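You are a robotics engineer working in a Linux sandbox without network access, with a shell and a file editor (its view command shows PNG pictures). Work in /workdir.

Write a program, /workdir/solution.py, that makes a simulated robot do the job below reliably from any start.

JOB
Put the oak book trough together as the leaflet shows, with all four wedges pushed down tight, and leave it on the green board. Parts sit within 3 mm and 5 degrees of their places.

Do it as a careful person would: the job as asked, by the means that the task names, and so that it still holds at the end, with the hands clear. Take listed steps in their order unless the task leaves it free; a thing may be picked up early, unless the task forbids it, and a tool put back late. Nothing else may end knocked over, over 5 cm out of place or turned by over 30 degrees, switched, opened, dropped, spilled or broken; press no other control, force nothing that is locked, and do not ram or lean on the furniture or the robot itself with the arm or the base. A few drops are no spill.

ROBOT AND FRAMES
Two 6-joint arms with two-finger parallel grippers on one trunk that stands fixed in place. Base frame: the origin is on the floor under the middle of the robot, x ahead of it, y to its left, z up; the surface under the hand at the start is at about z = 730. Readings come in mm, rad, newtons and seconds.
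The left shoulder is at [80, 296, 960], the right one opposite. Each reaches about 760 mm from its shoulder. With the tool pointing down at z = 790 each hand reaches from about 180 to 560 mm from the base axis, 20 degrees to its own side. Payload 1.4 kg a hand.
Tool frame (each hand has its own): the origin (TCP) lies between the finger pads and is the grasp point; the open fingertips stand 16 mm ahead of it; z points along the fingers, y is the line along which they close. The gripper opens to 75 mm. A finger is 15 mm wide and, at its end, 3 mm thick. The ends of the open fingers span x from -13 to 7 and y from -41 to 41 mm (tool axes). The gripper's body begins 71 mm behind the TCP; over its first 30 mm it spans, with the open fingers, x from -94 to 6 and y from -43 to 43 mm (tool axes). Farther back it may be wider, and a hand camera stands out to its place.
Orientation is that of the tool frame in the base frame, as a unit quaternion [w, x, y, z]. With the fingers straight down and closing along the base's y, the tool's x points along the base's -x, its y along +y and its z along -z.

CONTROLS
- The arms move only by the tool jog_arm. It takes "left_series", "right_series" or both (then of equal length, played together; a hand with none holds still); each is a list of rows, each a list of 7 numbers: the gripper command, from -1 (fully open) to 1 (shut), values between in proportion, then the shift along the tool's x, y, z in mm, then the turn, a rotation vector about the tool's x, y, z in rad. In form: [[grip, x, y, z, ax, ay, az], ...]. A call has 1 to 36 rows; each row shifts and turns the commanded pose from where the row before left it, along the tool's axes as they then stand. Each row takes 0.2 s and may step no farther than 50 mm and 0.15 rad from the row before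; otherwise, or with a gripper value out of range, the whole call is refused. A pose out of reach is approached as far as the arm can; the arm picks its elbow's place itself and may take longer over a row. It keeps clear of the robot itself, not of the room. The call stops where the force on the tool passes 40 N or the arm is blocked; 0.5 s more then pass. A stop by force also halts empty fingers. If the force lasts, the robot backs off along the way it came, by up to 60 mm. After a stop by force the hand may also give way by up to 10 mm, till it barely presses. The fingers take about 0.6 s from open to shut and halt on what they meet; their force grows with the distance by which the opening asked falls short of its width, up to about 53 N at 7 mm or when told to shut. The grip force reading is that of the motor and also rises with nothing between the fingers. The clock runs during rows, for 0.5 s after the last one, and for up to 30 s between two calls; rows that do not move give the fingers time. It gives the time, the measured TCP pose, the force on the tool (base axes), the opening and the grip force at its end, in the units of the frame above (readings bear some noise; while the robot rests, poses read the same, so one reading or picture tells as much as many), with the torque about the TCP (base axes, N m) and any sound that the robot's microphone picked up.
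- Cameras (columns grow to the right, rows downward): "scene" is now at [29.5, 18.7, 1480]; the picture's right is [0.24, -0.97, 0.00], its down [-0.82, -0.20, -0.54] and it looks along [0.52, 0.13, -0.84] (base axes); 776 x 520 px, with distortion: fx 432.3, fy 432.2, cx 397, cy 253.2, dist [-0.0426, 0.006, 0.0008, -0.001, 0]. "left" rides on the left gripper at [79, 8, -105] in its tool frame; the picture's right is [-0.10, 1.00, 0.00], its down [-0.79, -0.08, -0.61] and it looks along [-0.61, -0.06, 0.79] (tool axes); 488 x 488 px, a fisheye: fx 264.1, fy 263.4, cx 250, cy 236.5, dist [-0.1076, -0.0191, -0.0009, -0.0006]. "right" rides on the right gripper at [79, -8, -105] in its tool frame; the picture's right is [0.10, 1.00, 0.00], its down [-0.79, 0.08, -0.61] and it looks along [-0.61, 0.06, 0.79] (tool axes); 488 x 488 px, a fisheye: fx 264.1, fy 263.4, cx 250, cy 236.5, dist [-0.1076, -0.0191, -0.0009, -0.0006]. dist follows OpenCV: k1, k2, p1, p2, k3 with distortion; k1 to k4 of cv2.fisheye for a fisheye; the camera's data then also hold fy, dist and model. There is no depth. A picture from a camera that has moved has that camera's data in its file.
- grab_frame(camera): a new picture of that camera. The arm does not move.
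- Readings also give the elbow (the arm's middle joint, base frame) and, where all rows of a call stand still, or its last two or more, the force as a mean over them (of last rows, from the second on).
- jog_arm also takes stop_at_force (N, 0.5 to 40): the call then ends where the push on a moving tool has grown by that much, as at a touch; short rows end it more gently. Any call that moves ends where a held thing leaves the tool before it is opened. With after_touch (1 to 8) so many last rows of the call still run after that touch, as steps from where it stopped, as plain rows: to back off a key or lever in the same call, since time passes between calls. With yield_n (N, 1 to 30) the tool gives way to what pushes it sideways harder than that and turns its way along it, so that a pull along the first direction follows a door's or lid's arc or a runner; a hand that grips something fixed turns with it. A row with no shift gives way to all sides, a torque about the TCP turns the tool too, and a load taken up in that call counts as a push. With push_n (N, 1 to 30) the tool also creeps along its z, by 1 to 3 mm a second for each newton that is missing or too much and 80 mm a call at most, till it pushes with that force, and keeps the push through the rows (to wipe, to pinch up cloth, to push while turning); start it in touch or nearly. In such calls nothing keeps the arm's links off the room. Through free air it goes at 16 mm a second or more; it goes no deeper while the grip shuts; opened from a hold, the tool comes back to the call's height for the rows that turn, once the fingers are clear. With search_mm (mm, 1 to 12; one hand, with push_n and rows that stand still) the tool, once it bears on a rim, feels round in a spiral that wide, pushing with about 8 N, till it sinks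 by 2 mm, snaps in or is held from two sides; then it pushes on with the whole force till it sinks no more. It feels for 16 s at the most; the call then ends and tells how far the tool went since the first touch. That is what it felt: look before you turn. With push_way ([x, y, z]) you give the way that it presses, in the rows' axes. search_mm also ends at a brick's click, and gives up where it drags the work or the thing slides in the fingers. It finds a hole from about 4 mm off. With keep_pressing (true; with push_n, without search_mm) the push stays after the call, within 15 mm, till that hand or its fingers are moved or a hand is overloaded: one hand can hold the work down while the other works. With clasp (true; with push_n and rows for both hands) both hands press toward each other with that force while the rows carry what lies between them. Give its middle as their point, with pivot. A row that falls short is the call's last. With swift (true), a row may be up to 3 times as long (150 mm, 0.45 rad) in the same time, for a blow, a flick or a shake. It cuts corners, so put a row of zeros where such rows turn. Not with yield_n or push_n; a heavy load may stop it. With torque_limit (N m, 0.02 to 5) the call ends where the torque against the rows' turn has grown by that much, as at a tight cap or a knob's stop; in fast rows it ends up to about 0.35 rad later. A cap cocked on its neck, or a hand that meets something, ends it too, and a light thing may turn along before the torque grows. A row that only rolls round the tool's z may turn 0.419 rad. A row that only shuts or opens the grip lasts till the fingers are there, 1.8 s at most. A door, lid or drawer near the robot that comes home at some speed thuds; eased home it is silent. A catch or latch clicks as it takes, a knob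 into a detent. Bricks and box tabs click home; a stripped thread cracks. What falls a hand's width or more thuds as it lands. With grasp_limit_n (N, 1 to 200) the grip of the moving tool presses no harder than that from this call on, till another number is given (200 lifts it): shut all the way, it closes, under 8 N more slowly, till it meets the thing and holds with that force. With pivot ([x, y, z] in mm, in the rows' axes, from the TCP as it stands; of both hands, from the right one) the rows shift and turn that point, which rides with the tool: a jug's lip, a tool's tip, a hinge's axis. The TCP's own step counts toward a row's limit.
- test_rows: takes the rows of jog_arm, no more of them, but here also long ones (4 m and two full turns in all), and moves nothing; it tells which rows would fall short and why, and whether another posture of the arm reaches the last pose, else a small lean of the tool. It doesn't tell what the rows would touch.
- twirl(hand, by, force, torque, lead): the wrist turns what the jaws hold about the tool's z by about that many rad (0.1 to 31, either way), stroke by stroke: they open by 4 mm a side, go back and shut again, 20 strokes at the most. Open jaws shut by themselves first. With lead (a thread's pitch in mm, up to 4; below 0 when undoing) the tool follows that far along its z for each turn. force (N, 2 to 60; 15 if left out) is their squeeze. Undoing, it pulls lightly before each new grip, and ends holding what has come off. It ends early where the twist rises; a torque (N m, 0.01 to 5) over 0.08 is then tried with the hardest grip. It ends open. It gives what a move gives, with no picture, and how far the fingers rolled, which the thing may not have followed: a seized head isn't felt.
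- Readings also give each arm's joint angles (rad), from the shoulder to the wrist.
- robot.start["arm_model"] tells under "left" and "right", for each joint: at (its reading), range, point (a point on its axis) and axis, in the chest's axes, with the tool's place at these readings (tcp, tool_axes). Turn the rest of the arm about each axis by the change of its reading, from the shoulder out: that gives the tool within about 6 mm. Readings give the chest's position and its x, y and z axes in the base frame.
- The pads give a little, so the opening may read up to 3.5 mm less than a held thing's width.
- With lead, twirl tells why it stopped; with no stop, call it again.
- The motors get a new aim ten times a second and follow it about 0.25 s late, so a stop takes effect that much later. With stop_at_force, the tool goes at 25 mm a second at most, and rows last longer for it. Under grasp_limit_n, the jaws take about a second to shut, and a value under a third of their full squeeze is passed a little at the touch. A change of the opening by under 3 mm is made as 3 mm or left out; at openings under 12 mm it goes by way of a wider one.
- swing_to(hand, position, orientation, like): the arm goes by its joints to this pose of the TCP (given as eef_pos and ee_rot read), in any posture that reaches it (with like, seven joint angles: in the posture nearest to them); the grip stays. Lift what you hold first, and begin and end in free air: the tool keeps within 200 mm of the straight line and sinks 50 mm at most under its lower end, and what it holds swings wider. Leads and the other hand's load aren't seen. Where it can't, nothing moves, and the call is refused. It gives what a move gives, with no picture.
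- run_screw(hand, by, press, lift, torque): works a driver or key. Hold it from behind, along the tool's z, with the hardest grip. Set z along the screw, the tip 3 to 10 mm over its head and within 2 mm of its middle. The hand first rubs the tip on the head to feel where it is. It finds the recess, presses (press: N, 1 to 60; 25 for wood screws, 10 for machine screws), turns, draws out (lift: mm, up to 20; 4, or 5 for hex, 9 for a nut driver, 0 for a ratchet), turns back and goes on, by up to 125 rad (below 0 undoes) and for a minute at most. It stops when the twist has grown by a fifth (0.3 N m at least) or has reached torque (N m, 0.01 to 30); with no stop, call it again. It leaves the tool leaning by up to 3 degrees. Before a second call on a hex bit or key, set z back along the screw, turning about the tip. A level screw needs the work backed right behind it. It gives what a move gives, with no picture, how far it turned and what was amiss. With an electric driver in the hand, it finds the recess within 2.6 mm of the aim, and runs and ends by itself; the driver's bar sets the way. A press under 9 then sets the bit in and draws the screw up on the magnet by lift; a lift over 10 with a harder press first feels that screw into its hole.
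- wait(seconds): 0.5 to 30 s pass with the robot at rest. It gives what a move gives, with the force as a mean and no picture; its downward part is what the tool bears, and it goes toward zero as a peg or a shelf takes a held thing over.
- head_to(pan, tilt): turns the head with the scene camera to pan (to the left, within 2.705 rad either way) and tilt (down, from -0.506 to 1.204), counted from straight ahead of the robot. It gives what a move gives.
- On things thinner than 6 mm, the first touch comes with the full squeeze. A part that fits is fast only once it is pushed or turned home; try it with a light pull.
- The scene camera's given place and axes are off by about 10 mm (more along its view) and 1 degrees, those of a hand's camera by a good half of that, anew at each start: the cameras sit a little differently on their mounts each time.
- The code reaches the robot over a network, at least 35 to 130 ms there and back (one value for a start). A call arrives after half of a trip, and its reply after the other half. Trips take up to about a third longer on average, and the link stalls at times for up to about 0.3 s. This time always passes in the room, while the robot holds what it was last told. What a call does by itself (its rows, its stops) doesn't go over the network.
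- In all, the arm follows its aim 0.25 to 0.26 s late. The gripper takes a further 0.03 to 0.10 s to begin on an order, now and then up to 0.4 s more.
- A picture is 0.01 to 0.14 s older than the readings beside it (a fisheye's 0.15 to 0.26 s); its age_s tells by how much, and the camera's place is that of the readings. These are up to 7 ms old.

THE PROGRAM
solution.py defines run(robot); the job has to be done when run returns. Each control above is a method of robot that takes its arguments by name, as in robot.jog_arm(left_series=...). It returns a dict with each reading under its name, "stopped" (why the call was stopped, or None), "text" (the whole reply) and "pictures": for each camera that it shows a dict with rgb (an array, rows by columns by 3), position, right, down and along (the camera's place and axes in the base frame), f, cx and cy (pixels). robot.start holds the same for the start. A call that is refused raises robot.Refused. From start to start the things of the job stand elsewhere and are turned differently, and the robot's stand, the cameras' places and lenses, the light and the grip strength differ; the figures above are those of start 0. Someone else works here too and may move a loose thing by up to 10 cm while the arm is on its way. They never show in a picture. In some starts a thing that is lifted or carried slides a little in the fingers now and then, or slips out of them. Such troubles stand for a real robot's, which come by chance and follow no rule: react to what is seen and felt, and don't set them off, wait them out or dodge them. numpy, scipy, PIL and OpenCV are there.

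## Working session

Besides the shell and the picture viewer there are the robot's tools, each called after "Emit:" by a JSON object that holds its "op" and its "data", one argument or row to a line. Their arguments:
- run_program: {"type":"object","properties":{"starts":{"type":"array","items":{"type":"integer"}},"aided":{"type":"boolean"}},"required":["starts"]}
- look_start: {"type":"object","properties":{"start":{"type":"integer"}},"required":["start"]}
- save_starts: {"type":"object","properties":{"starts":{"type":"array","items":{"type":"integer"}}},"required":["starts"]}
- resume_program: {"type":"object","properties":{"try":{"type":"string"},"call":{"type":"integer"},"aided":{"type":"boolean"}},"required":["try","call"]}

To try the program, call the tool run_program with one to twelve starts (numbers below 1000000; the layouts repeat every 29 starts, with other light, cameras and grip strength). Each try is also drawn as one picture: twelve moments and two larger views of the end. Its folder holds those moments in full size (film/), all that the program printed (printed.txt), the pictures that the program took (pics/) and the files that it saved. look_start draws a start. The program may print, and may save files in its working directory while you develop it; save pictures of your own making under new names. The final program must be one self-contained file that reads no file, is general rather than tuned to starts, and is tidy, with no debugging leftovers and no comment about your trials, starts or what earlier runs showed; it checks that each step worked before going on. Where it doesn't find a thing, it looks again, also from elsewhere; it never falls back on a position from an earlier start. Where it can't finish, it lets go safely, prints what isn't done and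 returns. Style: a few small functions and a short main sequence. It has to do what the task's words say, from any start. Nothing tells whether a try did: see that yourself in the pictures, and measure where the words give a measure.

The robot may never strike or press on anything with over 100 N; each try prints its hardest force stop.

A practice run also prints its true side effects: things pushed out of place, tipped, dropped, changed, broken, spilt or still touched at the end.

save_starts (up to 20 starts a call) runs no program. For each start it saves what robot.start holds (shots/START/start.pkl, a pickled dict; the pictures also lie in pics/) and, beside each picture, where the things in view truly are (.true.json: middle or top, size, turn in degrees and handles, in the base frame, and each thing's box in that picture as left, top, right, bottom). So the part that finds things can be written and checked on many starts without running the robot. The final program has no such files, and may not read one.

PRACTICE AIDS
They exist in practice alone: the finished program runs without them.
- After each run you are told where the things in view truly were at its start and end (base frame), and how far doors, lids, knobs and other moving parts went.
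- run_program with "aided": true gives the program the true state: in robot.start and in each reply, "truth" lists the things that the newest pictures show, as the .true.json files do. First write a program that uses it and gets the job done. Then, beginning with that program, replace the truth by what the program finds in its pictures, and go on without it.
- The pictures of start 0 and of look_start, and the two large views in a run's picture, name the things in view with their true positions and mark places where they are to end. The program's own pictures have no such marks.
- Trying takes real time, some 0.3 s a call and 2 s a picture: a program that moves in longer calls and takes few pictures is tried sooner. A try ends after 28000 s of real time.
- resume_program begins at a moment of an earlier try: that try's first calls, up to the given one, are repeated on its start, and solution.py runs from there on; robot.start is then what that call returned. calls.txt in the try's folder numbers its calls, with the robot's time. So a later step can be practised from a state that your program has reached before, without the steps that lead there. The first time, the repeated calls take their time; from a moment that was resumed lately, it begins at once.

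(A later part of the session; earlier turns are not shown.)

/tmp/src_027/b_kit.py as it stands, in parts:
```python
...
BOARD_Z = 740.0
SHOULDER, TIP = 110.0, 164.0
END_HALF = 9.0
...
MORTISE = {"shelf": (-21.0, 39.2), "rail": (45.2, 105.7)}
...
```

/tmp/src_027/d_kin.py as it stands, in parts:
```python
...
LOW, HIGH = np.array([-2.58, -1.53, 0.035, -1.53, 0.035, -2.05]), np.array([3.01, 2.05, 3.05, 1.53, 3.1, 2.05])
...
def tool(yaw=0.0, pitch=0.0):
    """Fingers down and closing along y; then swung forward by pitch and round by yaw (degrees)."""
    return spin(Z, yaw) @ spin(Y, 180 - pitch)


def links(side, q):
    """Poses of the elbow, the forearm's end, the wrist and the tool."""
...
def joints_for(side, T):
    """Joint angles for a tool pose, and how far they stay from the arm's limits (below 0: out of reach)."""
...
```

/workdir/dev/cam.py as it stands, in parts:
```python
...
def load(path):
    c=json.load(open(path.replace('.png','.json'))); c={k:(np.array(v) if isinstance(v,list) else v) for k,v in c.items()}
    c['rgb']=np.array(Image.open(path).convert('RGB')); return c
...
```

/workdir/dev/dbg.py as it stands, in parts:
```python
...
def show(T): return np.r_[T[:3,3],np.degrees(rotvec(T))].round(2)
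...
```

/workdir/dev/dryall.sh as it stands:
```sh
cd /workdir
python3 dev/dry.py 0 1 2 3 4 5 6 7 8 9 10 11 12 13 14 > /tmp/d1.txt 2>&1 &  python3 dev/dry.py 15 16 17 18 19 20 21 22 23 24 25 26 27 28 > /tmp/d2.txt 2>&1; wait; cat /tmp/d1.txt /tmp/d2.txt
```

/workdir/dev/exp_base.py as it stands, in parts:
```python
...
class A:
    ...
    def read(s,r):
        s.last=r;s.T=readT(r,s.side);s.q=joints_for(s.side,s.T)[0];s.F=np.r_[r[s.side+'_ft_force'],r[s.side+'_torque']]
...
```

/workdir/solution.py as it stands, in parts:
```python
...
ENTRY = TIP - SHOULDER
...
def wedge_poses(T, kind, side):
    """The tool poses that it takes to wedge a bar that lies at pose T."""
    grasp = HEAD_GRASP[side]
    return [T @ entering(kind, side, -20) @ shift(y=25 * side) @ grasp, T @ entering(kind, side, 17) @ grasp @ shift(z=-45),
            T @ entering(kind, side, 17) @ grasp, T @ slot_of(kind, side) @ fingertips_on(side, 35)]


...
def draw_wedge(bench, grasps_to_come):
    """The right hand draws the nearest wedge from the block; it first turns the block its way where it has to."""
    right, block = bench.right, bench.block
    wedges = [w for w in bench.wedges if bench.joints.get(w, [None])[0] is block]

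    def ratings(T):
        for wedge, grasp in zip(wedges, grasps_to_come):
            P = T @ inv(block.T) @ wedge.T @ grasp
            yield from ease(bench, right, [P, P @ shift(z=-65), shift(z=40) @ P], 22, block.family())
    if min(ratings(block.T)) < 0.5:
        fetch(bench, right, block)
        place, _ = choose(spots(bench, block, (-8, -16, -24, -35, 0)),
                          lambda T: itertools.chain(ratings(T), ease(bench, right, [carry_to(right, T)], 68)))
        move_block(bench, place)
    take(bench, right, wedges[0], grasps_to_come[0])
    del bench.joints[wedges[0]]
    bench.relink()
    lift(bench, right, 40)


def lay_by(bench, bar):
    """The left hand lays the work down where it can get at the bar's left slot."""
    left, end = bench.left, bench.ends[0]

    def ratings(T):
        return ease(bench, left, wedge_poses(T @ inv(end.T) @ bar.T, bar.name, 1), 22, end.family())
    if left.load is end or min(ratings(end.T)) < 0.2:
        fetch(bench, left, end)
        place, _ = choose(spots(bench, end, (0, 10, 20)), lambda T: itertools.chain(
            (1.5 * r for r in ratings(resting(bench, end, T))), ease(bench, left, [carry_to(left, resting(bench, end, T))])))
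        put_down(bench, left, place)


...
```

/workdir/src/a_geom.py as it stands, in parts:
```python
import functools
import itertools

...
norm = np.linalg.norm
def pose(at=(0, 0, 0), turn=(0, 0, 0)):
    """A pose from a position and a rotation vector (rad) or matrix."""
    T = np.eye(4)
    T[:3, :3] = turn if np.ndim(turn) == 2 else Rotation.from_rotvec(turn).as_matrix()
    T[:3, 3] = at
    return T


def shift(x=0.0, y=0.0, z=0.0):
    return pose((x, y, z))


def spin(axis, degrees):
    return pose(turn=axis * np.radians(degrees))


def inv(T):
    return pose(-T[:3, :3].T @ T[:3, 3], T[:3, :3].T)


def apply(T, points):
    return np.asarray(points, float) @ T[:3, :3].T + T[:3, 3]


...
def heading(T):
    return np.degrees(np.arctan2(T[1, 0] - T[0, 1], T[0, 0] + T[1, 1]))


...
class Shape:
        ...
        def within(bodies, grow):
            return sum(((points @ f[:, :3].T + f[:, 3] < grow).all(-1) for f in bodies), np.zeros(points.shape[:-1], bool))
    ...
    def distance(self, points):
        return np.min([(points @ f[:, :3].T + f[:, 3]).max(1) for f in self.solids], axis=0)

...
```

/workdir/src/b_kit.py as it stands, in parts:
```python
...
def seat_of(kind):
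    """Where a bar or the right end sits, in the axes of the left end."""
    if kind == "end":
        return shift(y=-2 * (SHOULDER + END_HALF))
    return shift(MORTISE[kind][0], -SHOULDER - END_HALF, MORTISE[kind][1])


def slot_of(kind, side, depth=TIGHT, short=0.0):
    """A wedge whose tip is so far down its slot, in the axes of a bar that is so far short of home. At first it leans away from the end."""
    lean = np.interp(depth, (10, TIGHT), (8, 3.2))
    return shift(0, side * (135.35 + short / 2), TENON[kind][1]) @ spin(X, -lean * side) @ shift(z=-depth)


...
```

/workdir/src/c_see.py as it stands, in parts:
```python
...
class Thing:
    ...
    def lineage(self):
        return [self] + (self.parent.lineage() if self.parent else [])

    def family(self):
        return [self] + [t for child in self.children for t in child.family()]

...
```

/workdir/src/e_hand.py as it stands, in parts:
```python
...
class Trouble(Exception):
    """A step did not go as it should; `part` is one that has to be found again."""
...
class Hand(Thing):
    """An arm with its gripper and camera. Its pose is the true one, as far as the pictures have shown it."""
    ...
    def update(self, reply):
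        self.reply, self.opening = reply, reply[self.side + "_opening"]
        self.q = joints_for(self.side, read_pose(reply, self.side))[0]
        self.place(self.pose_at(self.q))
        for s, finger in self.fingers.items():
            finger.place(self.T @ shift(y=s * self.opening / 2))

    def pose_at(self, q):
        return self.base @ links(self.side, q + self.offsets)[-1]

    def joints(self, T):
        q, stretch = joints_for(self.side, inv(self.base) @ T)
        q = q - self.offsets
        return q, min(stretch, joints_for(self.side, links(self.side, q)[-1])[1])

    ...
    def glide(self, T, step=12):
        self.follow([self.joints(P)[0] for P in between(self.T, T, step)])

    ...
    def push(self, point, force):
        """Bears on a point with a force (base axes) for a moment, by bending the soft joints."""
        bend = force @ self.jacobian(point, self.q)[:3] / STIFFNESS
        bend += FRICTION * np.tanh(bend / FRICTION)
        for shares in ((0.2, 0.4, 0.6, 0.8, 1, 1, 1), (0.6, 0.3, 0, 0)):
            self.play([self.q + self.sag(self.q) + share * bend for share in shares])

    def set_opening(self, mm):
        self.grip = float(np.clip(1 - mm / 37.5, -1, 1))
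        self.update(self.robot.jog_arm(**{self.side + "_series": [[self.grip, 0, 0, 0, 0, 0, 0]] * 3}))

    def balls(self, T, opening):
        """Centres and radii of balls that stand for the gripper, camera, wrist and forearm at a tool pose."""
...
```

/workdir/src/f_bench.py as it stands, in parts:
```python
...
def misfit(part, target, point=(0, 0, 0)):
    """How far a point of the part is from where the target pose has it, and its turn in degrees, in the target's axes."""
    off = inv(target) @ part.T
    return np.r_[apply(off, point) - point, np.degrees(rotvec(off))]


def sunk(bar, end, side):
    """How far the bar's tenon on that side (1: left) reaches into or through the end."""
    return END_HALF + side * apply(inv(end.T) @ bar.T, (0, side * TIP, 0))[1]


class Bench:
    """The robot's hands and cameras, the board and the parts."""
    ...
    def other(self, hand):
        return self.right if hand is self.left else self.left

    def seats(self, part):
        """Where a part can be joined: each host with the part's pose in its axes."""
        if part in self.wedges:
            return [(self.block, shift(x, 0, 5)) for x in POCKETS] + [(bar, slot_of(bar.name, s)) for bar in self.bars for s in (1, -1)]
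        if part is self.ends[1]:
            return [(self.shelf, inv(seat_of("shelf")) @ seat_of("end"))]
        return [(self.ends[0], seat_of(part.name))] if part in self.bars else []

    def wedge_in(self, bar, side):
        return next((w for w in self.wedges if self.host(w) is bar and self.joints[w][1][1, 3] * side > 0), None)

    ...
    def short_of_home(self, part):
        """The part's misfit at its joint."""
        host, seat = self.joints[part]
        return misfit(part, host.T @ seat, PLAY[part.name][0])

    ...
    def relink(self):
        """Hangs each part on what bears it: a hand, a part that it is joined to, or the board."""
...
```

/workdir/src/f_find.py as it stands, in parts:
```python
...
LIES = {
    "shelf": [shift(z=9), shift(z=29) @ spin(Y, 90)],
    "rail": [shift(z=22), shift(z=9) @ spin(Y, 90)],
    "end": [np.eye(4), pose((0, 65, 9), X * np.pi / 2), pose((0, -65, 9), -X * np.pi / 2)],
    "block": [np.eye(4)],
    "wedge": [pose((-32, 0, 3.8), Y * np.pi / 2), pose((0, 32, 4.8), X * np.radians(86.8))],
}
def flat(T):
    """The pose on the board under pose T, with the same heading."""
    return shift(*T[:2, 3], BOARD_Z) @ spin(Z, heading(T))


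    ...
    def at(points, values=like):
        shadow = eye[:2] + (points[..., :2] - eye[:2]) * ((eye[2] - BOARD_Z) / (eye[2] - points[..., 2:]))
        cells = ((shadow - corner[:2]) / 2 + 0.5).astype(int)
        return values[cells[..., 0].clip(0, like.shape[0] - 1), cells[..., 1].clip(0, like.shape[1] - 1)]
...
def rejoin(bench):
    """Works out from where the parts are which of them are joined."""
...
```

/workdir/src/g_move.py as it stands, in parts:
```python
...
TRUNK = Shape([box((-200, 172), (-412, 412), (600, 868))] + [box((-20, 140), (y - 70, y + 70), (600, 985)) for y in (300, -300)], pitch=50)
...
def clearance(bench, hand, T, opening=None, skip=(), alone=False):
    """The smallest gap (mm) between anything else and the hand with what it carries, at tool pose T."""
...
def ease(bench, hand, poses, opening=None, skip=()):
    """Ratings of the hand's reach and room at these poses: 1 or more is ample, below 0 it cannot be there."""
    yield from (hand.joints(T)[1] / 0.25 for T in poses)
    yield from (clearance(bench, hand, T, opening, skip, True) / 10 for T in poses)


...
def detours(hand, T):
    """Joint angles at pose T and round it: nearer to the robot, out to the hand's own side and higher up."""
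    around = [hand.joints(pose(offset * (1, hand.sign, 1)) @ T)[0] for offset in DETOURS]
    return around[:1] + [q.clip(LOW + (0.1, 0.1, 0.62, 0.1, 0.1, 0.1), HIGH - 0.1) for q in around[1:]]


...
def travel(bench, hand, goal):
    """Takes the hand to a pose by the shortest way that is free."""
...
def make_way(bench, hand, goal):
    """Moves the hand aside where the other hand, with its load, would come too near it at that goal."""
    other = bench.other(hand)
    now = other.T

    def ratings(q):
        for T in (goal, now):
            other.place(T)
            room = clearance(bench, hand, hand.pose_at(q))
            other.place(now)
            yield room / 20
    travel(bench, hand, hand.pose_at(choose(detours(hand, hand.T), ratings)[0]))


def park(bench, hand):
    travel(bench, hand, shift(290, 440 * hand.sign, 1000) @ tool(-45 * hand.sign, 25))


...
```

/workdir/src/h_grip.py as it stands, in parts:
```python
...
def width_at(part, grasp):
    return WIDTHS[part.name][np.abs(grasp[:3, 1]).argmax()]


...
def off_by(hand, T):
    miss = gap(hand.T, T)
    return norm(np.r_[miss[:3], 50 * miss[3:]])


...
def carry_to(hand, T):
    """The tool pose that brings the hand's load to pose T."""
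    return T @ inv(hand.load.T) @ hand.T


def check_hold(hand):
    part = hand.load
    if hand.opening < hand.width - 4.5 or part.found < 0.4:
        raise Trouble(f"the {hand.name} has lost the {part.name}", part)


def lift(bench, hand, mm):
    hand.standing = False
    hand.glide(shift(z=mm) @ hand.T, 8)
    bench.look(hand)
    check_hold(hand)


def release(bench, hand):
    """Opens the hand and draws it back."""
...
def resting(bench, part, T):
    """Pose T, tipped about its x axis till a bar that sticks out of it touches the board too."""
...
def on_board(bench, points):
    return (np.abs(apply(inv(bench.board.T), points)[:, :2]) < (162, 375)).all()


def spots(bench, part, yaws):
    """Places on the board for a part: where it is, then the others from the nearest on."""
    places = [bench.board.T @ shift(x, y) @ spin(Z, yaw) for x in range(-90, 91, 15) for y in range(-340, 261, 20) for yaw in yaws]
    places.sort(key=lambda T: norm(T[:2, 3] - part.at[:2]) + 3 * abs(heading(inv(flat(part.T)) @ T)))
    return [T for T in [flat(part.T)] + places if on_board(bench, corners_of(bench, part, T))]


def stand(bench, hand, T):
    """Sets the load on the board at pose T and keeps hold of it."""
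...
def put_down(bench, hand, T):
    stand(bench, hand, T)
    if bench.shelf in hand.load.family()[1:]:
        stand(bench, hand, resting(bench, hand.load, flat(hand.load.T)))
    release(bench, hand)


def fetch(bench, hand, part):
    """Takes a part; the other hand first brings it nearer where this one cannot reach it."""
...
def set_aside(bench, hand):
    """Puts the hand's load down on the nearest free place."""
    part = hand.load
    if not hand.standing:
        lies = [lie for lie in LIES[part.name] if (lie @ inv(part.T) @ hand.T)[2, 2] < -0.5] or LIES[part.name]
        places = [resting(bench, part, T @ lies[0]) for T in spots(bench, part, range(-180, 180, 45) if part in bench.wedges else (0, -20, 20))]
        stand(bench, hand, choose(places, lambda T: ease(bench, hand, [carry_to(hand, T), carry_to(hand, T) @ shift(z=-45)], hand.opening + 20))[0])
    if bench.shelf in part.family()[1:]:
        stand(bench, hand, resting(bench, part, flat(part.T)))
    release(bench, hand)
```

```bash
cd /workdir && cat > src/i_join.py <<'EOF'


# ---------------------------------------------------------------- tenons into mortises

# How far off a nose may be before it is led in (mm, degrees).
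TENON_AIM, WEDGE_AIM = (0.9, 3.5, 0.9, 2, 1.3, 2), (0.6, 1.2, 3, 3, 2.5, 2.5)


def feed(bench, hand, target, nose, axis, within, eyes):
    """Leads the nose of the hand's load into its hole. `target(depth)` is the load's pose that many mm in, along its axis."""
    part = hand.load

    def aim(T, tries):
        hand.settle(carry_to(hand, T), 0.8 * within[0], apply(part.T, nose), part.T[:3, :3] @ axis, 50 if part.name == "end" else 22, tries)

    def miss_at(depth, aside):
        bench.look(*eyes)
        check_hold(hand)
        miss = misfit(part, target(depth) @ aside, nose)
        if norm(miss[:3]) > 40:
            raise Trouble(f"the hole for the {part.name} is not where it was")
        return miss
    for aside in (shift(x=k * within[0]) for k in (0, 0, 2, -2, 4, -4)):
        for _ in range(5):
            miss = miss_at(-2.5, aside)
            if (np.abs(miss) < within).all():
                break
            if norm(miss[:3]) > 8:
                hand.glide(carry_to(hand, target(-7)), 4)
            aim(target(-2.5) @ aside, 6)
        lead = hand.lead.copy()
        for depth, tries in ((-0.5, 3), (3, 2), (7, 2), (10, 2)):
            aim(target(depth) @ aside, tries)
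        hand.lead = lead
        hand.glide(carry_to(hand, target(10) @ aside), 2)
        miss = miss_at(0, np.eye(4))[:3]
        if miss @ axis > 3.5 and norm(np.cross(miss, axis)) < 5:
            return
        hand.glide(carry_to(hand, target(-7)), 3)
    hand.glide(carry_to(hand, target(-25)), 5)
    raise Trouble(f"the {part.name} does not enter")


def tipped(T, degrees):
    """An end at pose T, tipped about the outer edge of its feet."""
    return T @ shift(y=END_HALF) @ spin(X, degrees) @ shift(y=-END_HALF)


def bring_together(bench, part):
    """With the part in the right hand and the left end in the left, takes both to where they can be joined and wedged."""
    (left, right), end = bench.hands, bench.ends[0]
    work = [p for p in bench.parts if p in end.family()]

    def held(T):
        return tipped(T, -3.5) if part.name == "end" else resting(bench, end, T)

    def approach(T):
        way = [(0, 0), (0, 18 + ENTRY), (0, 40 + ENTRY)] + [(50, 40 + ENTRY), (100, 40 + ENTRY)] * (part.name == "rail")
        return [carry_to(right, held(T) @ seat_of(part.name) @ shift(-x, -y)) for x, y in way]

    def ratings(T):
        yield 1 if on_board(bench, apply(T @ seat_of(part.name), part.shape.corners)) else -1
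        if part.name == "end":
            for hand, kind in itertools.product(bench.hands, MORTISE):
                yield from ease(bench, hand, wedge_poses(T @ seat_of(kind), kind, hand.sign), 22, work + [part])
        else:
            yield from (max(r, 0.6) for r in ease(bench, left, wedge_poses(T @ spin(X, 6) @ seat_of(part.name), part.name, 1), 22, work + [part]))
        yield from ease(bench, right, approach(T), skip=work)
        yield from ease(bench, left, [carry_to(left, held(T))], skip=[part])
    site, rating = choose(spots(bench, end, (0, -10, 10, -20)), ratings)
    if rating < 0:
        raise Trouble(f"there is no room to put the {part.name} on")
    make_way(bench, right, carry_to(left, held(site)))
    stand(bench, left, held(site))
    travel(bench, right, approach(flat(end.T))[1])


def start_bar(bench, bar):
    """Starts the shelf's or the rail's tenon in the left end."""
    right, eyes = bench.right, (*bench.hands, bench.head)

    def target(depth):
        return bench.ends[0].T @ seat_of(bar.name) @ shift(y=depth - ENTRY)
    bench.look(*eyes)
    right.glide(carry_to(right, target(-10)))
    feed(bench, right, target, (0, TIP, 0), Y, TENON_AIM, eyes)


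def level(bench):
    """The left hand tips the left end till the bars' free tips stand a little higher than in the finished trough."""
    left, end = bench.left, bench.ends[0]
    for _ in range(5):
        bench.look(*bench.hands, bench.head)
        low = min(apply(bar.T, (0, -TIP, 0))[2] - BOARD_Z - MORTISE[bar.name][1] for bar in bench.bars)
        if 3 < low < 16:
            return
        tilt = np.degrees(end.T[2, 1] + (low - 9) / 283)
        left.settle(carry_to(left, tipped(flat(end.T), tilt)), 2.5, end.at, turn=283, tries=4)


def start_end(bench, end):
    """Starts the right end on both tenons: held aslant, it takes up the one that hangs lower first."""
    right, host = bench.right, bench.ends[0]

    def slanted(bar, depth, alone):
        (x, z), other = MORTISE[bar.name], bench.bars[bar is bench.shelf]
        way = seat_of(other.name)[:3, 3] - seat_of(bar.name)[:3, 3]
        lead = -10 if alone else np.clip(8 - depth, 0, 13)
        mouth = pose(apply(bar.T, (0, depth - TIP, 0)), host.T[:3, :3])
        return mouth @ pose(turn=np.cross(way, Y) * lead / (way @ way)) @ shift(-x, -END_HALF, -z)
    level(bench)
    for _ in range(5):
        out = [bar for bar in bench.bars if sunk(bar, end, -1) < 3]
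        if not out:
            return
        bar = min(out, key=lambda b: misfit(b, host.T @ seat_of(b.name), (0, -TIP, 0))[2])
        target = functools.partial(slanted, bar, alone=len(out) == 2)
        if len(out) == 2:
            right.glide(carry_to(right, target(-9)), 6)
        feed(bench, right, target, (MORTISE[bar.name][0], END_HALF, MORTISE[bar.name][1]), Y, TENON_AIM, (*bench.hands, bench.head))
    raise Trouble("the right end does not take up both tenons")


def shortfall(bench, part):
    """How far a bar or the right end is from its shoulders."""
    if part in bench.bars:
        return ENTRY - sunk(part, bench.ends[0], 1)
    return ENTRY - min(sunk(bar, part, -1) for bar in bench.bars)


def join(bench, part):
    """Puts the shelf, the rail or the right end onto what the left hand holds by the left end."""
    (left, right), end = bench.hands, bench.ends[0]
    fetch(bench, right, part)
    if part not in bench.joints and right.standing:
        lift(bench, right, 8 if part.name == "end" else 25)
    fetch(bench, left, end)
    pushes = [3, 7, 11, 15]
    if part not in bench.joints:
        bring_together(bench, part)
        (start_bar if part in bench.bars else start_end)(bench, part)
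        bench.joints[part] = bench.seats(part)[0]
        pushes.insert(0, -24)
    for beyond in pushes:
        right.glide(carry_to(right, end.T @ seat_of(part.name) @ shift(y=beyond)), 5)
        bench.look(left, right)
        check_hold(right)
        if shortfall(bench, part) < 0.8:
            break
    if part in bench.bars:
        return release(bench, right)
    bench.tight.clear()
    left.glide(carry_to(left, flat(end.T)), 3)
    right.glide(carry_to(right, flat(part.T) @ shift(y=3, z=-2)), 3)
    release(bench, right)
    release(bench, left)
EOF
cat > src/j_wedge.py <<'EOF'


# ---------------------------------------------------------------- wedges

LOW_GRASP = shift(0, -7, 42.5) @ tool(-90, -45)
HEAD_GRASP = {side: shift(0, 11 * side, 65) @ tool(-90 * side, 55) for side in (1, -1)}


def wedge_poses(T, kind, side):
    """The tool poses that it takes to wedge a bar that lies at pose T."""
    tight = T @ slot_of(kind, side) @ HEAD_GRASP[side]
    return [T @ slot_of(kind, side, -20) @ shift(y=25 * side) @ HEAD_GRASP[side], tight, tight @ shift(z=-65)]


def move_block(bench, T):
    fetch(bench, bench.right, bench.block)
    put_down(bench, bench.right, T)


def draw_wedge(bench):
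    """The right hand draws the nearest wedge from the block; it first turns the block its way where it has to."""
    right, block = bench.right, bench.block
    wedges = sorted((w for w in bench.wedges if bench.host(w) is block), key=lambda w: w.at[0])
    holds = [LOW_GRASP if side > 0 else HEAD_GRASP[side] for side in (1, -1) for bar in bench.bars if not bench.wedge_in(bar, side)]

    def ratings(T):
        for wedge, grasp in zip(wedges, holds):
            P = T @ inv(block.T) @ wedge.T @ grasp
            yield from ease(bench, right, [P, P @ shift(z=-65), shift(z=40) @ P], 22, block.family())
    if min(ratings(block.T)) < 0.5:
        fetch(bench, right, block)
        if bench.block_home is None:
            bench.block_home = flat(block.T)
        place, _ = choose(spots(bench, block, (-8, -16, -24, -35, 0)),
                          lambda T: itertools.chain(ratings(T), ease(bench, right, [carry_to(right, T)], 68)))
        move_block(bench, place)
    take(bench, right, wedges[0], holds[0])
    del bench.joints[wedges[0]]
    lift(bench, right, 40)


def lay_by(bench, bar):
    """The left hand lays the work down where it can get at the bar's left slot."""
    left, end = bench.left, bench.ends[0]

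    def ratings(T):
        return ease(bench, left, wedge_poses(T @ inv(end.T) @ bar.T, bar.name, 1), 22, end.lineage()[-1].family())
    if left.load is end or min(ratings(end.T)) < 0.2:
        fetch(bench, left, end)
        place, _ = choose(spots(bench, end, (0, 10, 20)), lambda T: itertools.chain(
            (1.5 * r for r in ratings(resting(bench, end, T))), ease(bench, left, [carry_to(left, resting(bench, end, T))])))
        put_down(bench, left, place)


def hand_over(bench, giver, taker):
    """The taker gets the wedge by its head, from whichever side the giver leaves free."""
    wedge, grasp = giver.load, HEAD_GRASP[taker.sign]
    holds = [spin(Z, turn) @ inv(wedge.T) @ giver.T for turn in (0, 180)]
    places = [(bench.board.T @ shift(x, y, z) @ spin(Z, yaw), hold) for yaw in (0, 20, -20, 50, -50, 90, -90) for z in (70, 110, 160)
              for hold in holds if hold[:3, 2] @ grasp[:3, 2] < 0.4
              for x in (-40, 0, -80, 40, -130) for y in (-100, -60, -140, -20, -180, 20, 60, -220)]

    def ratings(option):
        T, hold = option
        yield from ease(bench, giver, [T @ hold, T @ hold @ shift(z=-45)])
        yield from ease(bench, taker, [T @ grasp, T @ grasp @ shift(z=-65)], 22, [wedge])
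    (place, hold), _ = choose(places, ratings)
    wedge.place(giver.T @ inv(hold))
    make_way(bench, taker, place @ hold)
    travel(bench, giver, place @ hold)
    bench.look(giver)
    check_hold(giver)
    take(bench, taker, wedge, grasp)
    taker.standing = False
    release(bench, giver)


def supply_wedge(bench, hand, bar):
    """Gets a wedge into the hand, held by its head: one that is already loose, else one from the block."""
    giver = bench.other(hand)
    if hand.load in bench.wedges and off_by(hand, hand.load.T @ HEAD_GRASP[hand.sign]) > 15:
        set_aside(bench, hand)
    loose = [w for w in bench.wedges if w not in bench.joints]
    if not loose:
        draw_wedge(bench)
    elif not any(h.load in loose for h in bench.hands):
        fetch(bench, giver, loose[0])
        lift(bench, giver, 40)
    if hand.load not in bench.wedges:
        if hand is bench.left:
            lay_by(bench, bar)
        hand_over(bench, giver, hand)


def start_wedge(bench, hand, bar):
    """Starts the wedge that the hand holds into the bar's slot on its side."""
    side = hand.sign

    def target(depth):
        return bar.T @ slot_of(bar.name, side, depth, ENTRY - sunk(bar, bench.ends[side < 0], side))
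    make_way(bench, bench.other(hand), carry_to(hand, target(-20)))
    travel(bench, hand, carry_to(hand, target(-20) @ shift(y=25 * side)))
    bench.look(hand)
    hand.glide(carry_to(hand, target(-10) @ shift(y=4 * side)), 6)
    feed(bench, hand, target, (0, 0, 0), -Z, WEDGE_AIM, [hand])
    bench.joints[hand.load] = bar, slot_of(bar.name, side)
    hand.glide(carry_to(hand, target(27)), 3)
    bench.look(hand)


def drive(bench, hand, bar):
    """Pushes the held wedge down its slot, leaning a little toward the trough so as not to tip it."""
    wedge = hand.load
    for newtons in (7, 13, 18):
        hand.glide(carry_to(hand, bar.T @ slot_of(bar.name, hand.sign)), 3)
        hand.push(apply(wedge.T, (0, 0, 58)), newtons * flat(bar.T)[:3, :3] @ (0, -0.14 * hand.sign, -1))
        bench.look(hand)
        check_hold(hand)
        if newtons > 10 and bench.short_of_home(wedge)[2] < 0.7:
            break


def fasten(bench, hand, bar):
    """Wedges the bar tight on the hand's side."""
    wedge = bench.wedge_in(bar, hand.sign)
    if wedge:
        if hand.load:
            set_aside(bench, hand)
        take(bench, hand, wedge, HEAD_GRASP[hand.sign])
    else:
        supply_wedge(bench, hand, bar)
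        wedge = hand.load
        start_wedge(bench, hand, bar)
    drive(bench, hand, bar)
    release(bench, hand)
    if gauge(bench, wedge) < 2:
        bench.tight.append(wedge)
EOF
cat > src/z_main.py <<'EOF'


# ---------------------------------------------------------------- the job


def open_steps(bench):
    """What is still to do, in the leaflet's order: words, function and arguments."""
    (left, right), (shelf, rail), right_end = bench.hands, bench.bars, bench.ends[1]
    order = [(shelf, None), (shelf, left), (rail, None), (rail, left), (right_end, None), (shelf, right), (rail, right)]
    if right_end in bench.joints:  # the left wedges work loose while the bars hang on them, so they get a second push
        order.sort(key=lambda step: step[1] is left)
    for part, hand in order:
        if hand and bench.wedge_in(part, hand.sign) not in bench.tight:
            yield f"wedging the {part.name} on the {hand.side}", fasten, hand, part
        elif not hand and (part not in bench.joints or shortfall(bench, part) > 3.5):
            yield f"putting the {part.name} on", join, part
    home = bench.block_home
    if home is not None and (norm(bench.block.at - home[:3, 3]) > 25 or abs(heading(inv(home) @ bench.block.T)) > 18):
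        yield "putting the wedge block back", move_block, home


def get_clear(bench, hand, keep):
    """Takes a hand away from the work. It keeps what it holds only if told to, and only in free air."""
    if hand.load and hand.opening < hand.width - 4.5:
        hand.load = None
        bench.relink()
    if hand.load in bench.joints:
        release(bench, hand)
    elif hand.load and (hand.standing or not keep):
        set_aside(bench, hand)
    elif not hand.load and clearance(bench, hand, hand.T) < 25:
        hand.set_opening(hand.opening + 14)
        hand.glide(hand.T @ shift(z=-40))
    park(bench, hand)


def recover(bench, lost, afresh):
    """Clears the view and finds again what is not where it was thought to be."""
    for hand in sorted(bench.hands, key=lambda h: bool(h.load)):
        get_clear(bench, hand, not afresh and hand.load not in lost)
    find_again(bench, lost)


def assemble(bench):
    """Does the open steps one after the other, and takes stock after any trouble."""
    tries, lost, troubled = collections.Counter(), [], False
    while steps := list(open_steps(bench)):
        words, step, *arguments = steps[0]
        tries[words] += 1
        if tries[words] > 6:
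            raise Trouble(f"{words} fails again and again")
        try:
            if troubled:
                recover(bench, lost, tries[words] > 3)
                lost, troubled = [], False
                tries[words] -= 1
            else:
                step(bench, *arguments)
        except Trouble as trouble:
            print(f"While {words}: {trouble}")
            lost, troubled = lost + [trouble.part] * bool(trouble.part), True


def run(robot):
    bench = Bench(robot)
    try:
        survey(bench)
        assemble(bench)
    except (Trouble, robot.Refused) as trouble:
        print("Stopped:", trouble)
    for hand in (bench.right, bench.left):
        try:
            get_clear(bench, hand, keep=False)
        except (Trouble, robot.Refused):
            hand.set_opening(75)
    print("Not done: " + "; ".join(words) if (words := [s[0] for s in open_steps(bench)]) else "The trough is together and wedged.")
EOF
python3 - <<'EOF'
def sub(f,a,b,n=1):
    s=open(f).read(); assert s.count(a)>=1,(f,a); assert n!=1 or s.count(a)==1,(f,a,s.count(a)); open(f,'w').write(s.replace(a,b))
sub('/workdir/src/a_geom.py','import functools\n','import collections\nimport functools\n')
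f='/workdir/src/h_grip.py'
sub(f,'''        lies = [lie for lie in LIES[part.name] if (lie @ inv(part.T) @ hand.T)[2, 2] < -0.5] or LIES[part.name]
        places = [resting(bench, part, T @ lies[0]) for T in spots(bench, part, range(-180, 180, 45) if part in bench.wedges else (0, -20, 20))]
''','''        lie = min(LIES[part.name], key=lambda L: (L @ inv(part.T) @ hand.T)[2, 2])
        places = [resting(bench, part, T @ lie) for T in spots(bench, part, range(0, 360, 45) if part in bench.wedges else (0, -20, 20))]
''')
sub('/workdir/src/f_find.py','''pose((0, 32, 4.8), X * np.radians(86.8))],''','''*(shift(0, 32 * s, 4.8) @ spin(X, 93.2 * s).T @ spin(X, 180 * s) for s in (1, -1))],''')
sub('/workdir/src/f_find.py','''shift(0, 32 * s, 4.8) @ spin(X, 93.2 * s).T @ spin(X, 180 * s)''','''shift(0, 32 * s, 4.8) @ spin(X, 86.8 * s)''')
f='/workdir/src/g_move.py'
sub(f,'''    travel(bench, hand, hand.pose_at(choose(detours(hand, hand.T), ratings)[0]))
''','''    if min(ratings(hand.q)) < 1:
        travel(bench, hand, hand.pose_at(choose(detours(hand, hand.T), ratings)[0]))
''')
EOF
cat > dev/dry.py <<'EOF'
# ideal-robot dry run: checks the planning for reach and collisions
exec(open('/workdir/dev/lib.py').read())
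exec(compile(open('/workdir/src/z_main.py').read(),'z_main','exec'))
B=pickle.load(open('/workdir/dev/boards.pkl','rb'))
V=len(sys.argv)==2
_print=print
def print(*a,**k):
    if a[0] in('Stopped:',) or str(a[0]).startswith(('While','Not done')): S['w'].append(' '.join(map(str,a)).upper())
    elif not str(a[0]).startswith('The trough'): _print(*a,**k)
class Dry:
    Refused=KeyError
    def __init__(s,k): s.start=pickle.load(open('/workdir/shots/%d/start.pkl'%k,'rb'))
S={}
def setq(h,q):
    h.q=np.array(q); h.place(h.pose_at(h.q))
    for s,f in h.fingers.items(): f.place(h.T@shift(y=s*h.opening/2))
def ctx():
    f=sys._getframe(2); n=[]
    while f:
        if f.f_code.co_name not in('glide','follow','<module>','run','<lambda>','settle','dry','assemble','fasten','supply_wedge'): n.append(f.f_code.co_name)
        f=f.f_back
    return '/'.join(n[::-1])
def reach(h,path): return min(min(joints_for(h.side,links(h.side,q)[-1])[1],(q-LOW).min(),(HIGH-q).min()) for q in path)
def follow(h,path):
    b=S['b']; c=ctx(); S['t']+=0.2*len(path)+0.9
    m=reach(h,path)
    skip=[]
    contact=not c.endswith('travel')
    if contact and h.load: skip=list(h.load.family())
    g=min(clearance(b,h,h.pose_at(q),skip=skip,alone=contact and 'hand_over' in c) for q in path)
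    if V: print('  %-50s %s n=%d reach %.2f gap %.1f'%(c,h.side[0],len(path),m,g),show(h.pose_at(path[-1]))[:3].round())
    if m<0.055: S['w'].append('%s %s reach %.2f'%(c,h.side[0],m))
    if g<(0.5 if c.endswith(('drive','release','take')) else 2.5 if contact else 4) and not (c.endswith('release') and len(path)==1) and not c.endswith('draw_wedge/take'): S['w'].append('%s %s gap %.1f'%(c,h.side[0],g))
    setq(h,path[-1])
    if 'event' in S: S['event'](b,h,c)
Hand.follow=follow
def play(h,path):
    S['t']+=0.2*len(path)+0.7; m=reach(h,path)
    g=min((TRUNK.distance(c)-r).min() for c,r in (h.balls(links(h.side,q)[-1],h.opening) for q in path))
    if m<0.02 or g<3: S['w'].append('push %s reach %.2f trunk %.0f'%(h.side[0],m,g))
Hand.play=play
def settle(h,T,*a,**k): S['t']+=2; follow(h,[h.joints(T)[0]])
Hand.settle=settle
def setop(h,mm):
    f=sys._getframe(1); S['t']+=1.2
    h.opening=max(mm,width_at(f.f_locals['part'],f.f_locals['grasp'])-1) if f.f_code.co_name=='take' else min(mm,75); setq(h,h.q)
Hand.set_opening=setop
def look(b,*hands):
    b.relink(); S['t']+=0.7; S['p']+=len(hands); b.views=[None]
    for p in b.parts: p.found=1
    if b.ends[1] in b.joints and not b.left.load and not b.right.load:
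        e=b.ends[0]; mo=flat(e.T)@inv(e.T); root=e.lineage()[-1]; root.place(mo@root.T); b.ends[1].place(e.T@seat_of('end'))
    return 1
Bench.look=look
def gauge(b,w): return b.short_of_home(w)[2]
def find_again(b,lost): rejoin(b)
def survey(b):
    S['b']=b; T=B[S['k']]; b.board.place(T)
    for p,P in zip(b.parts,(shift(35,0,9),shift(-105,0,22),shift(30,245),shift(30,-245),shift(0,-335))): p.place(T@P)
    for h in b.hands: setq(h,h.joints(shift(290,440*h.sign,1000)@tool(-45*h.sign,25))[0])
    if 'tweak' in S: S['tweak'](b)
_choose=choose
def choose(o,r):
    x=_choose(o,r); c=sys._getframe(1).f_code.co_name
    if sys._getframe(2).f_code.co_name=='ratings': return x
    if V: print('   choose',c,'%.2f'%x[1],show(inv(S['b'].board.T)@(x[0][0] if c=='hand_over' else x[0])).round() if c not in('best_grasp','travel','make_way') else '')
    if x[1]<0.5 and c!='best_grasp': S['w'].append('choose %s %.2f'%(c,x[1]))
    return x
_take=take
def take(b,h,p,g):
    if p.name=='rail': S['pitch']=round(np.degrees(np.arccos(-(p.T@g)[2,2])))
    _take(b,h,p,g)
def dry(k):
    S.update(k=k,t=0,p=0,w=[]); t=time.time()
    run(Dry(k))
    _print(k,B[k][:2,3].round(),'t=%d pics=%d cpu=%d rail %s'%(S['t'],S['p'],time.time()-t,S.get('pitch')),'; '.join(dict.fromkeys(S['w'])),flush=True)
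if __name__=='__main__':
    for k in (map(int,sys.argv[1:]) if sys.argv[1:] else range(29)): dry(k)
EOF
python3 dev/dry.py 4 2>&1 | cut -c1-150 | tail -150
```

```text
  start_wedge                                        l n=4 reach 0.28 gap 41.4 [489. 176. 934.]
  start_wedge/feed                                   l n=2 reach 0.39 gap 39.0 [489. 172. 931.]
  start_wedge/feed/aim                               l n=1 reach 0.42 gap 34.5 [489. 172. 927.]
  start_wedge/feed/aim                               l n=1 reach 0.42 gap 32.5 [489. 172. 925.]
  start_wedge/feed/aim                               l n=1 reach 0.44 gap 29.1 [489. 172. 921.]
  start_wedge/feed/aim                               l n=1 reach 0.45 gap 25.1 [489. 172. 917.]
  start_wedge/feed/aim                               l n=1 reach 0.46 gap 22.1 [489. 172. 914.]
  start_wedge/feed                                   l n=1 reach 0.46 gap 22.1 [489. 172. 914.]
  start_wedge                                        l n=6 reach 0.47 gap 11.5 [489. 170. 898.]
  drive                                              l n=6 reach 0.54 gap 2.2 [489. 169. 880.]
  drive                                              l n=1 reach 0.58 gap 2.2 [489. 169. 880.]
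  release                                            l n=1 reach 0.58 gap -5.2 [489. 169. 880.]
  release                                            l n=4 reach 0.37 gap 7.0 [489. 204. 908.]
   choose best_grasp 1.00 
   choose best_grasp 1.00 
   choose travel 1.00 
  join/fetch/take/take/come_near/travel              r n=19 reach 0.36 gap 29.6 [ 419. -269.  891.]
  join/fetch/take/take                               r n=4 reach 0.83 gap 14.0 [ 440. -269.  861.]
  join/fetch/take/take                               r n=1 reach 0.85 gap 14.0 [ 442. -269.  858.]
  join/fetch/take/take                               r n=2 reach 0.86 gap 14.0 [ 454. -269.  840.]
  join/fetch/take/take                               r n=1 reach 0.88 gap 14.0 [ 456. -269.  838.]
  join/lift                                          r n=2 reach 0.88 gap 43.4 [ 456. -269.  846.]
   choose best_grasp 1.00 
   choose best_grasp 1.00 
   choose travel 1.00 
  join/fetch/take/take/come_near/travel              l n=25 reach 0.39 gap 24.0 [389. 139. 891.]
  join/fetch/take/take                               l n=4 reach 0.96 gap 14.0 [410. 143. 861.]
  join/fetch/take/take                               l n=1 reach 0.96 gap 14.0 [412. 143. 859.]
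  join/fetch/take/take                               l n=2 reach 0.96 gap 14.0 [424. 145. 841.]
  join/fetch/take/take                               l n=1 reach 0.97 gap 14.0 [426. 145. 838.]
   choose bring_together 0.99 [-60. 160.   0.   0.   0.   0.]
   choose make_way 1.00 
   choose travel 0.94 
  join/bring_together/make_way/travel                r n=20 reach 0.36 gap 15.3 [ 456. -269.  916.]
  join/bring_together/stand/lift                     l n=2 reach 0.98 gap 96.1 [426. 145. 846.]
   choose travel 0.99 
  join/bring_together/stand/travel                   l n=3 reach 0.69 gap 19.0 [366. 142. 845.]
  join/bring_together/stand                          l n=3 reach 0.68 gap 46.7 [366. 142. 839.]
  join/bring_together/stand                          l n=1 reach 0.68 gap 46.7 [366. 142. 838.]
   choose travel 1.00 
  join/bring_together/travel                         r n=6 reach 0.72 gap 18.0 [ 366. -167.  857.]
  join/start_end/level                               l n=1 reach 0.70 gap 46.7 [366. 139. 838.]
  join/start_end                                     r n=5 reach 0.71 gap 33.0 [ 367. -167.  848.]
  join/start_end/feed/aim                            r n=1 reach 0.72 gap 32.7 [ 367. -161.  848.]
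  join/start_end/feed/aim                            r n=1 reach 0.73 gap 32.7 [ 367. -159.  848.]
  join/start_end/feed/aim                            r n=1 reach 0.73 gap 32.7 [ 367. -155.  848.]
  join/start_end/feed/aim                            r n=1 reach 0.74 gap 31.7 [ 367. -151.  848.]
  join/start_end/feed/aim                            r n=1 reach 0.75 gap 31.7 [ 367. -148.  848.]
  join/start_end/feed                                r n=1 reach 0.75 gap 31.7 [ 367. -148.  848.]
  join/start_end/feed/aim                            r n=1 reach 0.74 gap 32.2 [ 366. -149.  847.]
  join/start_end/feed/aim                            r n=1 reach 0.74 gap 32.5 [ 366. -148.  847.]
  join/start_end/feed/aim                            r n=1 reach 0.74 gap 32.7 [ 366. -145.  847.]
  join/start_end/feed/aim                            r n=1 reach 0.74 gap 32.7 [ 366. -143.  847.]
  join/start_end/feed                                r n=1 reach 0.74 gap 32.7 [ 366. -143.  847.]
  join                                               r n=5 reach 0.75 gap 32.7 [ 366. -123.  846.]
  join                                               r n=6 reach 0.80 gap 32.7 [366. -96. 845.]
  join                                               l n=4 reach 0.71 gap 46.7 [366. 136. 838.]
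  join                                               r n=4 reach 0.83 gap 30.7 [366. -96. 836.]
  join/release                                       r n=1 reach 0.83 gap -6.1 [366. -96. 836.]
  join/release                                       r n=4 reach 0.83 gap 7.9 [340. -96. 873.]
  join/release                                       l n=1 reach 0.72 gap 10.0 [366. 136. 838.]
  join/release                                       l n=4 reach 0.72 gap 14.0 [340. 136. 875.]
   choose travel 1.00 
  draw_wedge/take/take/come_near/travel              r n=27 reach 0.23 gap 18.5 [ 376. -371.  847.]
  draw_wedge/take/take                               r n=4 reach 0.27 gap 16.0 [ 388. -343.  826.]
  draw_wedge/take/take                               r n=1 reach 0.40 gap 13.9 [ 389. -341.  824.]
  draw_wedge/take/take                               r n=2 reach 0.45 gap 7.0 [ 397. -324.  812.]
  draw_wedge/take/take                               r n=1 reach 0.51 gap 7.0 [ 398. -322.  810.]
  draw_wedge/lift                                    r n=6 reach 0.51 gap 26.3 [ 398. -322.  850.]
   choose make_way 1.00 
   choose travel 1.00 
  start_wedge/make_way/travel                        l n=2 reach 0.76 gap 23.5 [340. 136. 905.]
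   choose travel 1.00 
  start_wedge/travel                                 r n=11 reach 0.20 gap 15.8 [ 363. -166.  867.]
  start_wedge                                        r n=4 reach 0.44 gap 15.2 [ 363. -144.  860.]
  start_wedge/feed                                   r n=2 reach 0.45 gap 10.8 [ 363. -139.  858.]
  start_wedge/feed/aim                               r n=1 reach 0.45 gap 10.2 [ 363. -139.  854.]
  start_wedge/feed/aim                               r n=1 reach 0.45 gap 9.9 [ 363. -138.  852.]
  start_wedge/feed/aim                               r n=1 reach 0.45 gap 9.4 [ 363. -138.  848.]
  start_wedge/feed/aim                               r n=1 reach 0.45 gap 8.9 [ 363. -137.  844.]
  start_wedge/feed/aim                               r n=1 reach 0.45 gap 8.5 [ 363. -137.  841.]
  start_wedge/feed                                   r n=1 reach 0.45 gap 8.5 [ 363. -137.  841.]
  start_wedge                                        r n=6 reach 0.46 gap 4.7 [ 363. -133.  825.]
  drive                                              r n=6 reach 0.50 gap 2.2 [ 363. -130.  808.]
  drive                                              r n=1 reach 0.54 gap 2.2 [ 363. -130.  808.]
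  release                                            r n=1 reach 0.54 gap -7.8 [ 363. -130.  808.]
  release                                            r n=4 reach 0.52 gap 7.0 [ 363. -169.  831.]
   choose travel 1.00 
  draw_wedge/take/take/come_near/travel              r n=11 reach 0.10 gap 25.6 [ 413. -387.  847.]
  draw_wedge/take/take                               r n=4 reach 0.29 gap 16.0 [ 425. -359.  826.]
  draw_wedge/take/take                               r n=1 reach 0.41 gap 13.9 [ 426. -357.  824.]
  draw_wedge/take/take                               r n=2 reach 0.45 gap 7.0 [ 433. -341.  812.]
  draw_wedge/take/take                               r n=1 reach 0.51 gap 7.0 [ 434. -338.  810.]
  draw_wedge/lift                                    r n=6 reach 0.51 gap 31.8 [ 434. -338.  850.]
   choose travel 1.00 
  start_wedge/travel                                 r n=10 reach 0.25 gap 15.8 [ 429. -166.  937.]
  start_wedge                                        r n=4 reach 0.44 gap 41.4 [ 429. -144.  930.]
  start_wedge/feed                                   r n=2 reach 0.44 gap 39.0 [ 429. -139.  927.]
  start_wedge/feed/aim                               r n=1 reach 0.44 gap 34.5 [ 429. -139.  923.]
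  start_wedge/feed/aim                               r n=1 reach 0.44 gap 32.5 [ 429. -138.  921.]
  start_wedge/feed/aim                               r n=1 reach 0.44 gap 29.1 [ 429. -138.  918.]
  start_wedge/feed/aim                               r n=1 reach 0.44 gap 25.1 [ 429. -137.  914.]
  start_wedge/feed/aim                               r n=1 reach 0.44 gap 22.1 [ 429. -137.  911.]
  start_wedge/feed                                   r n=1 reach 0.44 gap 22.1 [ 429. -137.  911.]
  start_wedge                                        r n=6 reach 0.45 gap 11.5 [ 429. -133.  894.]
  drive                                              r n=6 reach 0.50 gap 2.2 [ 429. -130.  877.]
  drive                                              r n=1 reach 0.54 gap 2.2 [ 429. -130.  877.]
  release                                            r n=1 reach 0.54 gap -5.2 [ 429. -130.  877.]
  release                                            r n=4 reach 0.52 gap 7.0 [ 429. -169.  901.]
   choose travel 1.00 
  take/take/come_near/travel                         l n=25 reach 0.25 gap 29.7 [363. 220. 842.]
  take/take                                          l n=4 reach 0.29 gap 16.0 [363. 188. 822.]
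  take/take                                          l n=1 reach 0.45 gap 13.9 [363. 186. 821.]
  take/take                                          l n=2 reach 0.51 gap 4.7 [363. 167. 809.]
  take/take                                          l n=1 reach 0.52 gap 2.2 [363. 164. 808.]
  drive                                              l n=1 reach 0.52 gap 2.2 [363. 164. 808.]
  drive                                              l n=1 reach 0.52 gap 2.2 [363. 164. 808.]
  release                                            l n=1 reach 0.52 gap -7.1 [363. 164. 808.]
  release                                            l n=4 reach 0.35 gap 7.0 [363. 203. 831.]
   choose travel 1.00 
  take/take/come_near/travel                         l n=7 reach 0.29 gap 23.3 [429. 220. 911.]
  take/take                                          l n=4 reach 0.33 gap 16.0 [429. 188. 892.]
  take/take                                          l n=1 reach 0.46 gap 13.9 [429. 186. 890.]
  take/take                                          l n=2 reach 0.51 gap 4.7 [429. 167. 879.]
  take/take                                          l n=1 reach 0.52 gap 2.2 [429. 164. 877.]
  drive                                              l n=1 reach 0.52 gap 2.2 [429. 164. 877.]
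  drive                                              l n=1 reach 0.52 gap 2.2 [429. 164. 877.]
  release                                            l n=1 reach 0.52 gap -5.2 [429. 164. 877.]
  release                                            l n=4 reach 0.37 gap 7.0 [429. 203. 901.]
   choose best_grasp 1.00 
   choose best_grasp 1.00 
   choose travel 1.00 
  move_block/fetch/take/take/come_near/travel        r n=21 reach 0.58 gap 28.3 [ 318. -275.  827.]
  move_block/fetch/take/take                         r n=4 reach 0.65 gap 12.0 [ 327. -279.  791.]
  move_block/fetch/take/take                         r n=1 reach 0.64 gap 12.0 [ 328. -279.  788.]
  move_block/fetch/take/take                         r n=2 reach 0.64 gap 12.0 [ 333. -281.  767.]
  move_block/fetch/take/take                         r n=1 reach 0.64 gap 12.0 [ 334. -282.  764.]
  move_block/put_down/stand/lift                     r n=2 reach 0.65 gap 22.7 [ 334. -282.  772.]
   choose travel 1.00 
  move_block/put_down/stand/travel                   r n=8 reach 0.66 gap 19.0 [ 389. -359.  771.]
  move_block/put_down/stand                          r n=3 reach 0.90 gap 19.7 [ 389. -359.  765.]
  move_block/put_down/stand                          r n=1 reach 0.90 gap 18.7 [ 389. -359.  764.]
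  move_block/put_down/release                        r n=1 reach 0.90 gap 12.0 [ 389. -359.  764.]
  move_block/put_down/release                        r n=4 reach 0.89 gap 12.0 [ 377. -359.  807.]
  get_clear                                          r n=4 reach 0.90 gap 29.9 [ 367. -359.  846.]
   choose travel 1.00 
  get_clear/park/travel                              r n=13 reach 0.18 gap 68.5 [ 290. -440. 1000.]
   choose travel 1.00 
  get_clear/park/travel                              l n=12 reach 0.18 gap 52.5 [ 290.  440. 1000.]
4 [444. -24.] t=769 pics=181 cpu=28 rail 28 choose travel 0.46; draw_wedge/take/take/come_near/travel r gap 2.1
```

```bash
cd /workdir && timeout 570 bash dev/dryall.sh | sed 's#take/take/come_near/##g' | cut -c1-330
```

```text
0 [432. 170.] t=764 pics=161 cpu=39 rail 28 choose bring_together -0.01; WHILE PUTTING THE END ON: THERE IS NO ROOM TO PUT THE END ON; STOPPED: PUTTING THE END ON FAILS AGAIN AND AGAIN; NOT DONE: PUTTING THE END ON; WEDGING THE SHELF ON THE RIGHT; WEDGING THE RAIL ON THE RIGHT
1 [445. -56.] t=761 pics=181 cpu=17 rail 28 choose travel 0.46; draw_wedge/travel r gap 2.1
2 [438.  33.] t=771 pics=181 cpu=20 rail 28 choose travel 0.46; draw_wedge/travel r gap 2.1
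3 [432.  81.] t=772 pics=181 cpu=22 rail 28 draw_wedge/travel r gap 3.0; choose bring_together 0.49
4 [444. -24.] t=769 pics=181 cpu=26 rail 28 choose travel 0.46; draw_wedge/travel r gap 2.1
5 [437. -40.] t=763 pics=181 cpu=16 rail 28 choose travel 0.45; draw_wedge/travel r gap 2.1
6 [397. 122.] t=746 pics=174 cpu=22 rail 28 choose bring_together 0.43; release r gap -3.0
7 [435.   4.] t=768 pics=181 cpu=22 rail 28 choose travel 0.46; draw_wedge/travel r gap 2.1
8 [532.  78.] t=824 pics=190 cpu=26 rail 28 choose bring_together 0.42
9 [424. 134.] t=744 pics=176 cpu=21 rail 28 join/fetch/take/take r gap -1.6
10 [437.  39.] t=775 pics=181 cpu=20 rail 28 draw_wedge/travel r gap 3.7
11 [530. 100.] t=814 pics=190 cpu=25 rail 28 choose bring_together 0.03; start_wedge/travel r reach 0.01; start_wedge r reach 0.02
12 [442. -38.] t=764 pics=181 cpu=18 rail 28 choose travel 0.45; draw_wedge/travel r gap 2.0
13 [433.  46.] t=771 pics=181 cpu=24 rail 28 draw_wedge/move_block/put_down/release r gap 0.4; draw_wedge/travel r gap -0.8
14 [436. 107.] t=743 pics=174 cpu=22 rail 28 
15 [382.  92.] t=780 pics=183 cpu=26 rail 28 draw_wedge/travel r gap 3.2; move_block/fetch/take/take r gap 0.2
16 [483.   5.] t=768 pics=181 cpu=15 rail 28 
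17 [527. 102.] t=814 pics=190 cpu=23 rail 28 choose bring_together 0.17
18 [475.  84.] t=772 pics=181 cpu=25 rail 28 
19 [440. 127.] t=749 pics=176 cpu=19 rail 28 
20 [393.   1.] t=822 pics=193 cpu=25 rail 28 choose draw_wedge 0.41; draw_wedge/travel r gap 3.4
21 [481.  29.] t=767 pics=181 cpu=25 rail 28 
22 [492. -42.] t=764 pics=181 cpu=14 rail 28 
23 [526. 162.] t=780 pics=185 cpu=23 rail 40 choose bring_together 0.18; start_wedge/travel r reach 0.05
24 [431. 126.] t=743 pics=174 cpu=20 rail 28 
25 [481. -55.] t=766 pics=181 cpu=16 rail 28 
26 [526. 117.] t=818 pics=188 cpu=25 rail 28 choose bring_together 0.28
27 [392.  64.] t=771 pics=181 cpu=22 rail 28 draw_wedge/travel r gap 3.3
28 [435.   4.] t=768 pics=181 cpu=22 rail 28 choose travel 0.46; draw_wedge/travel r gap 2.1
```

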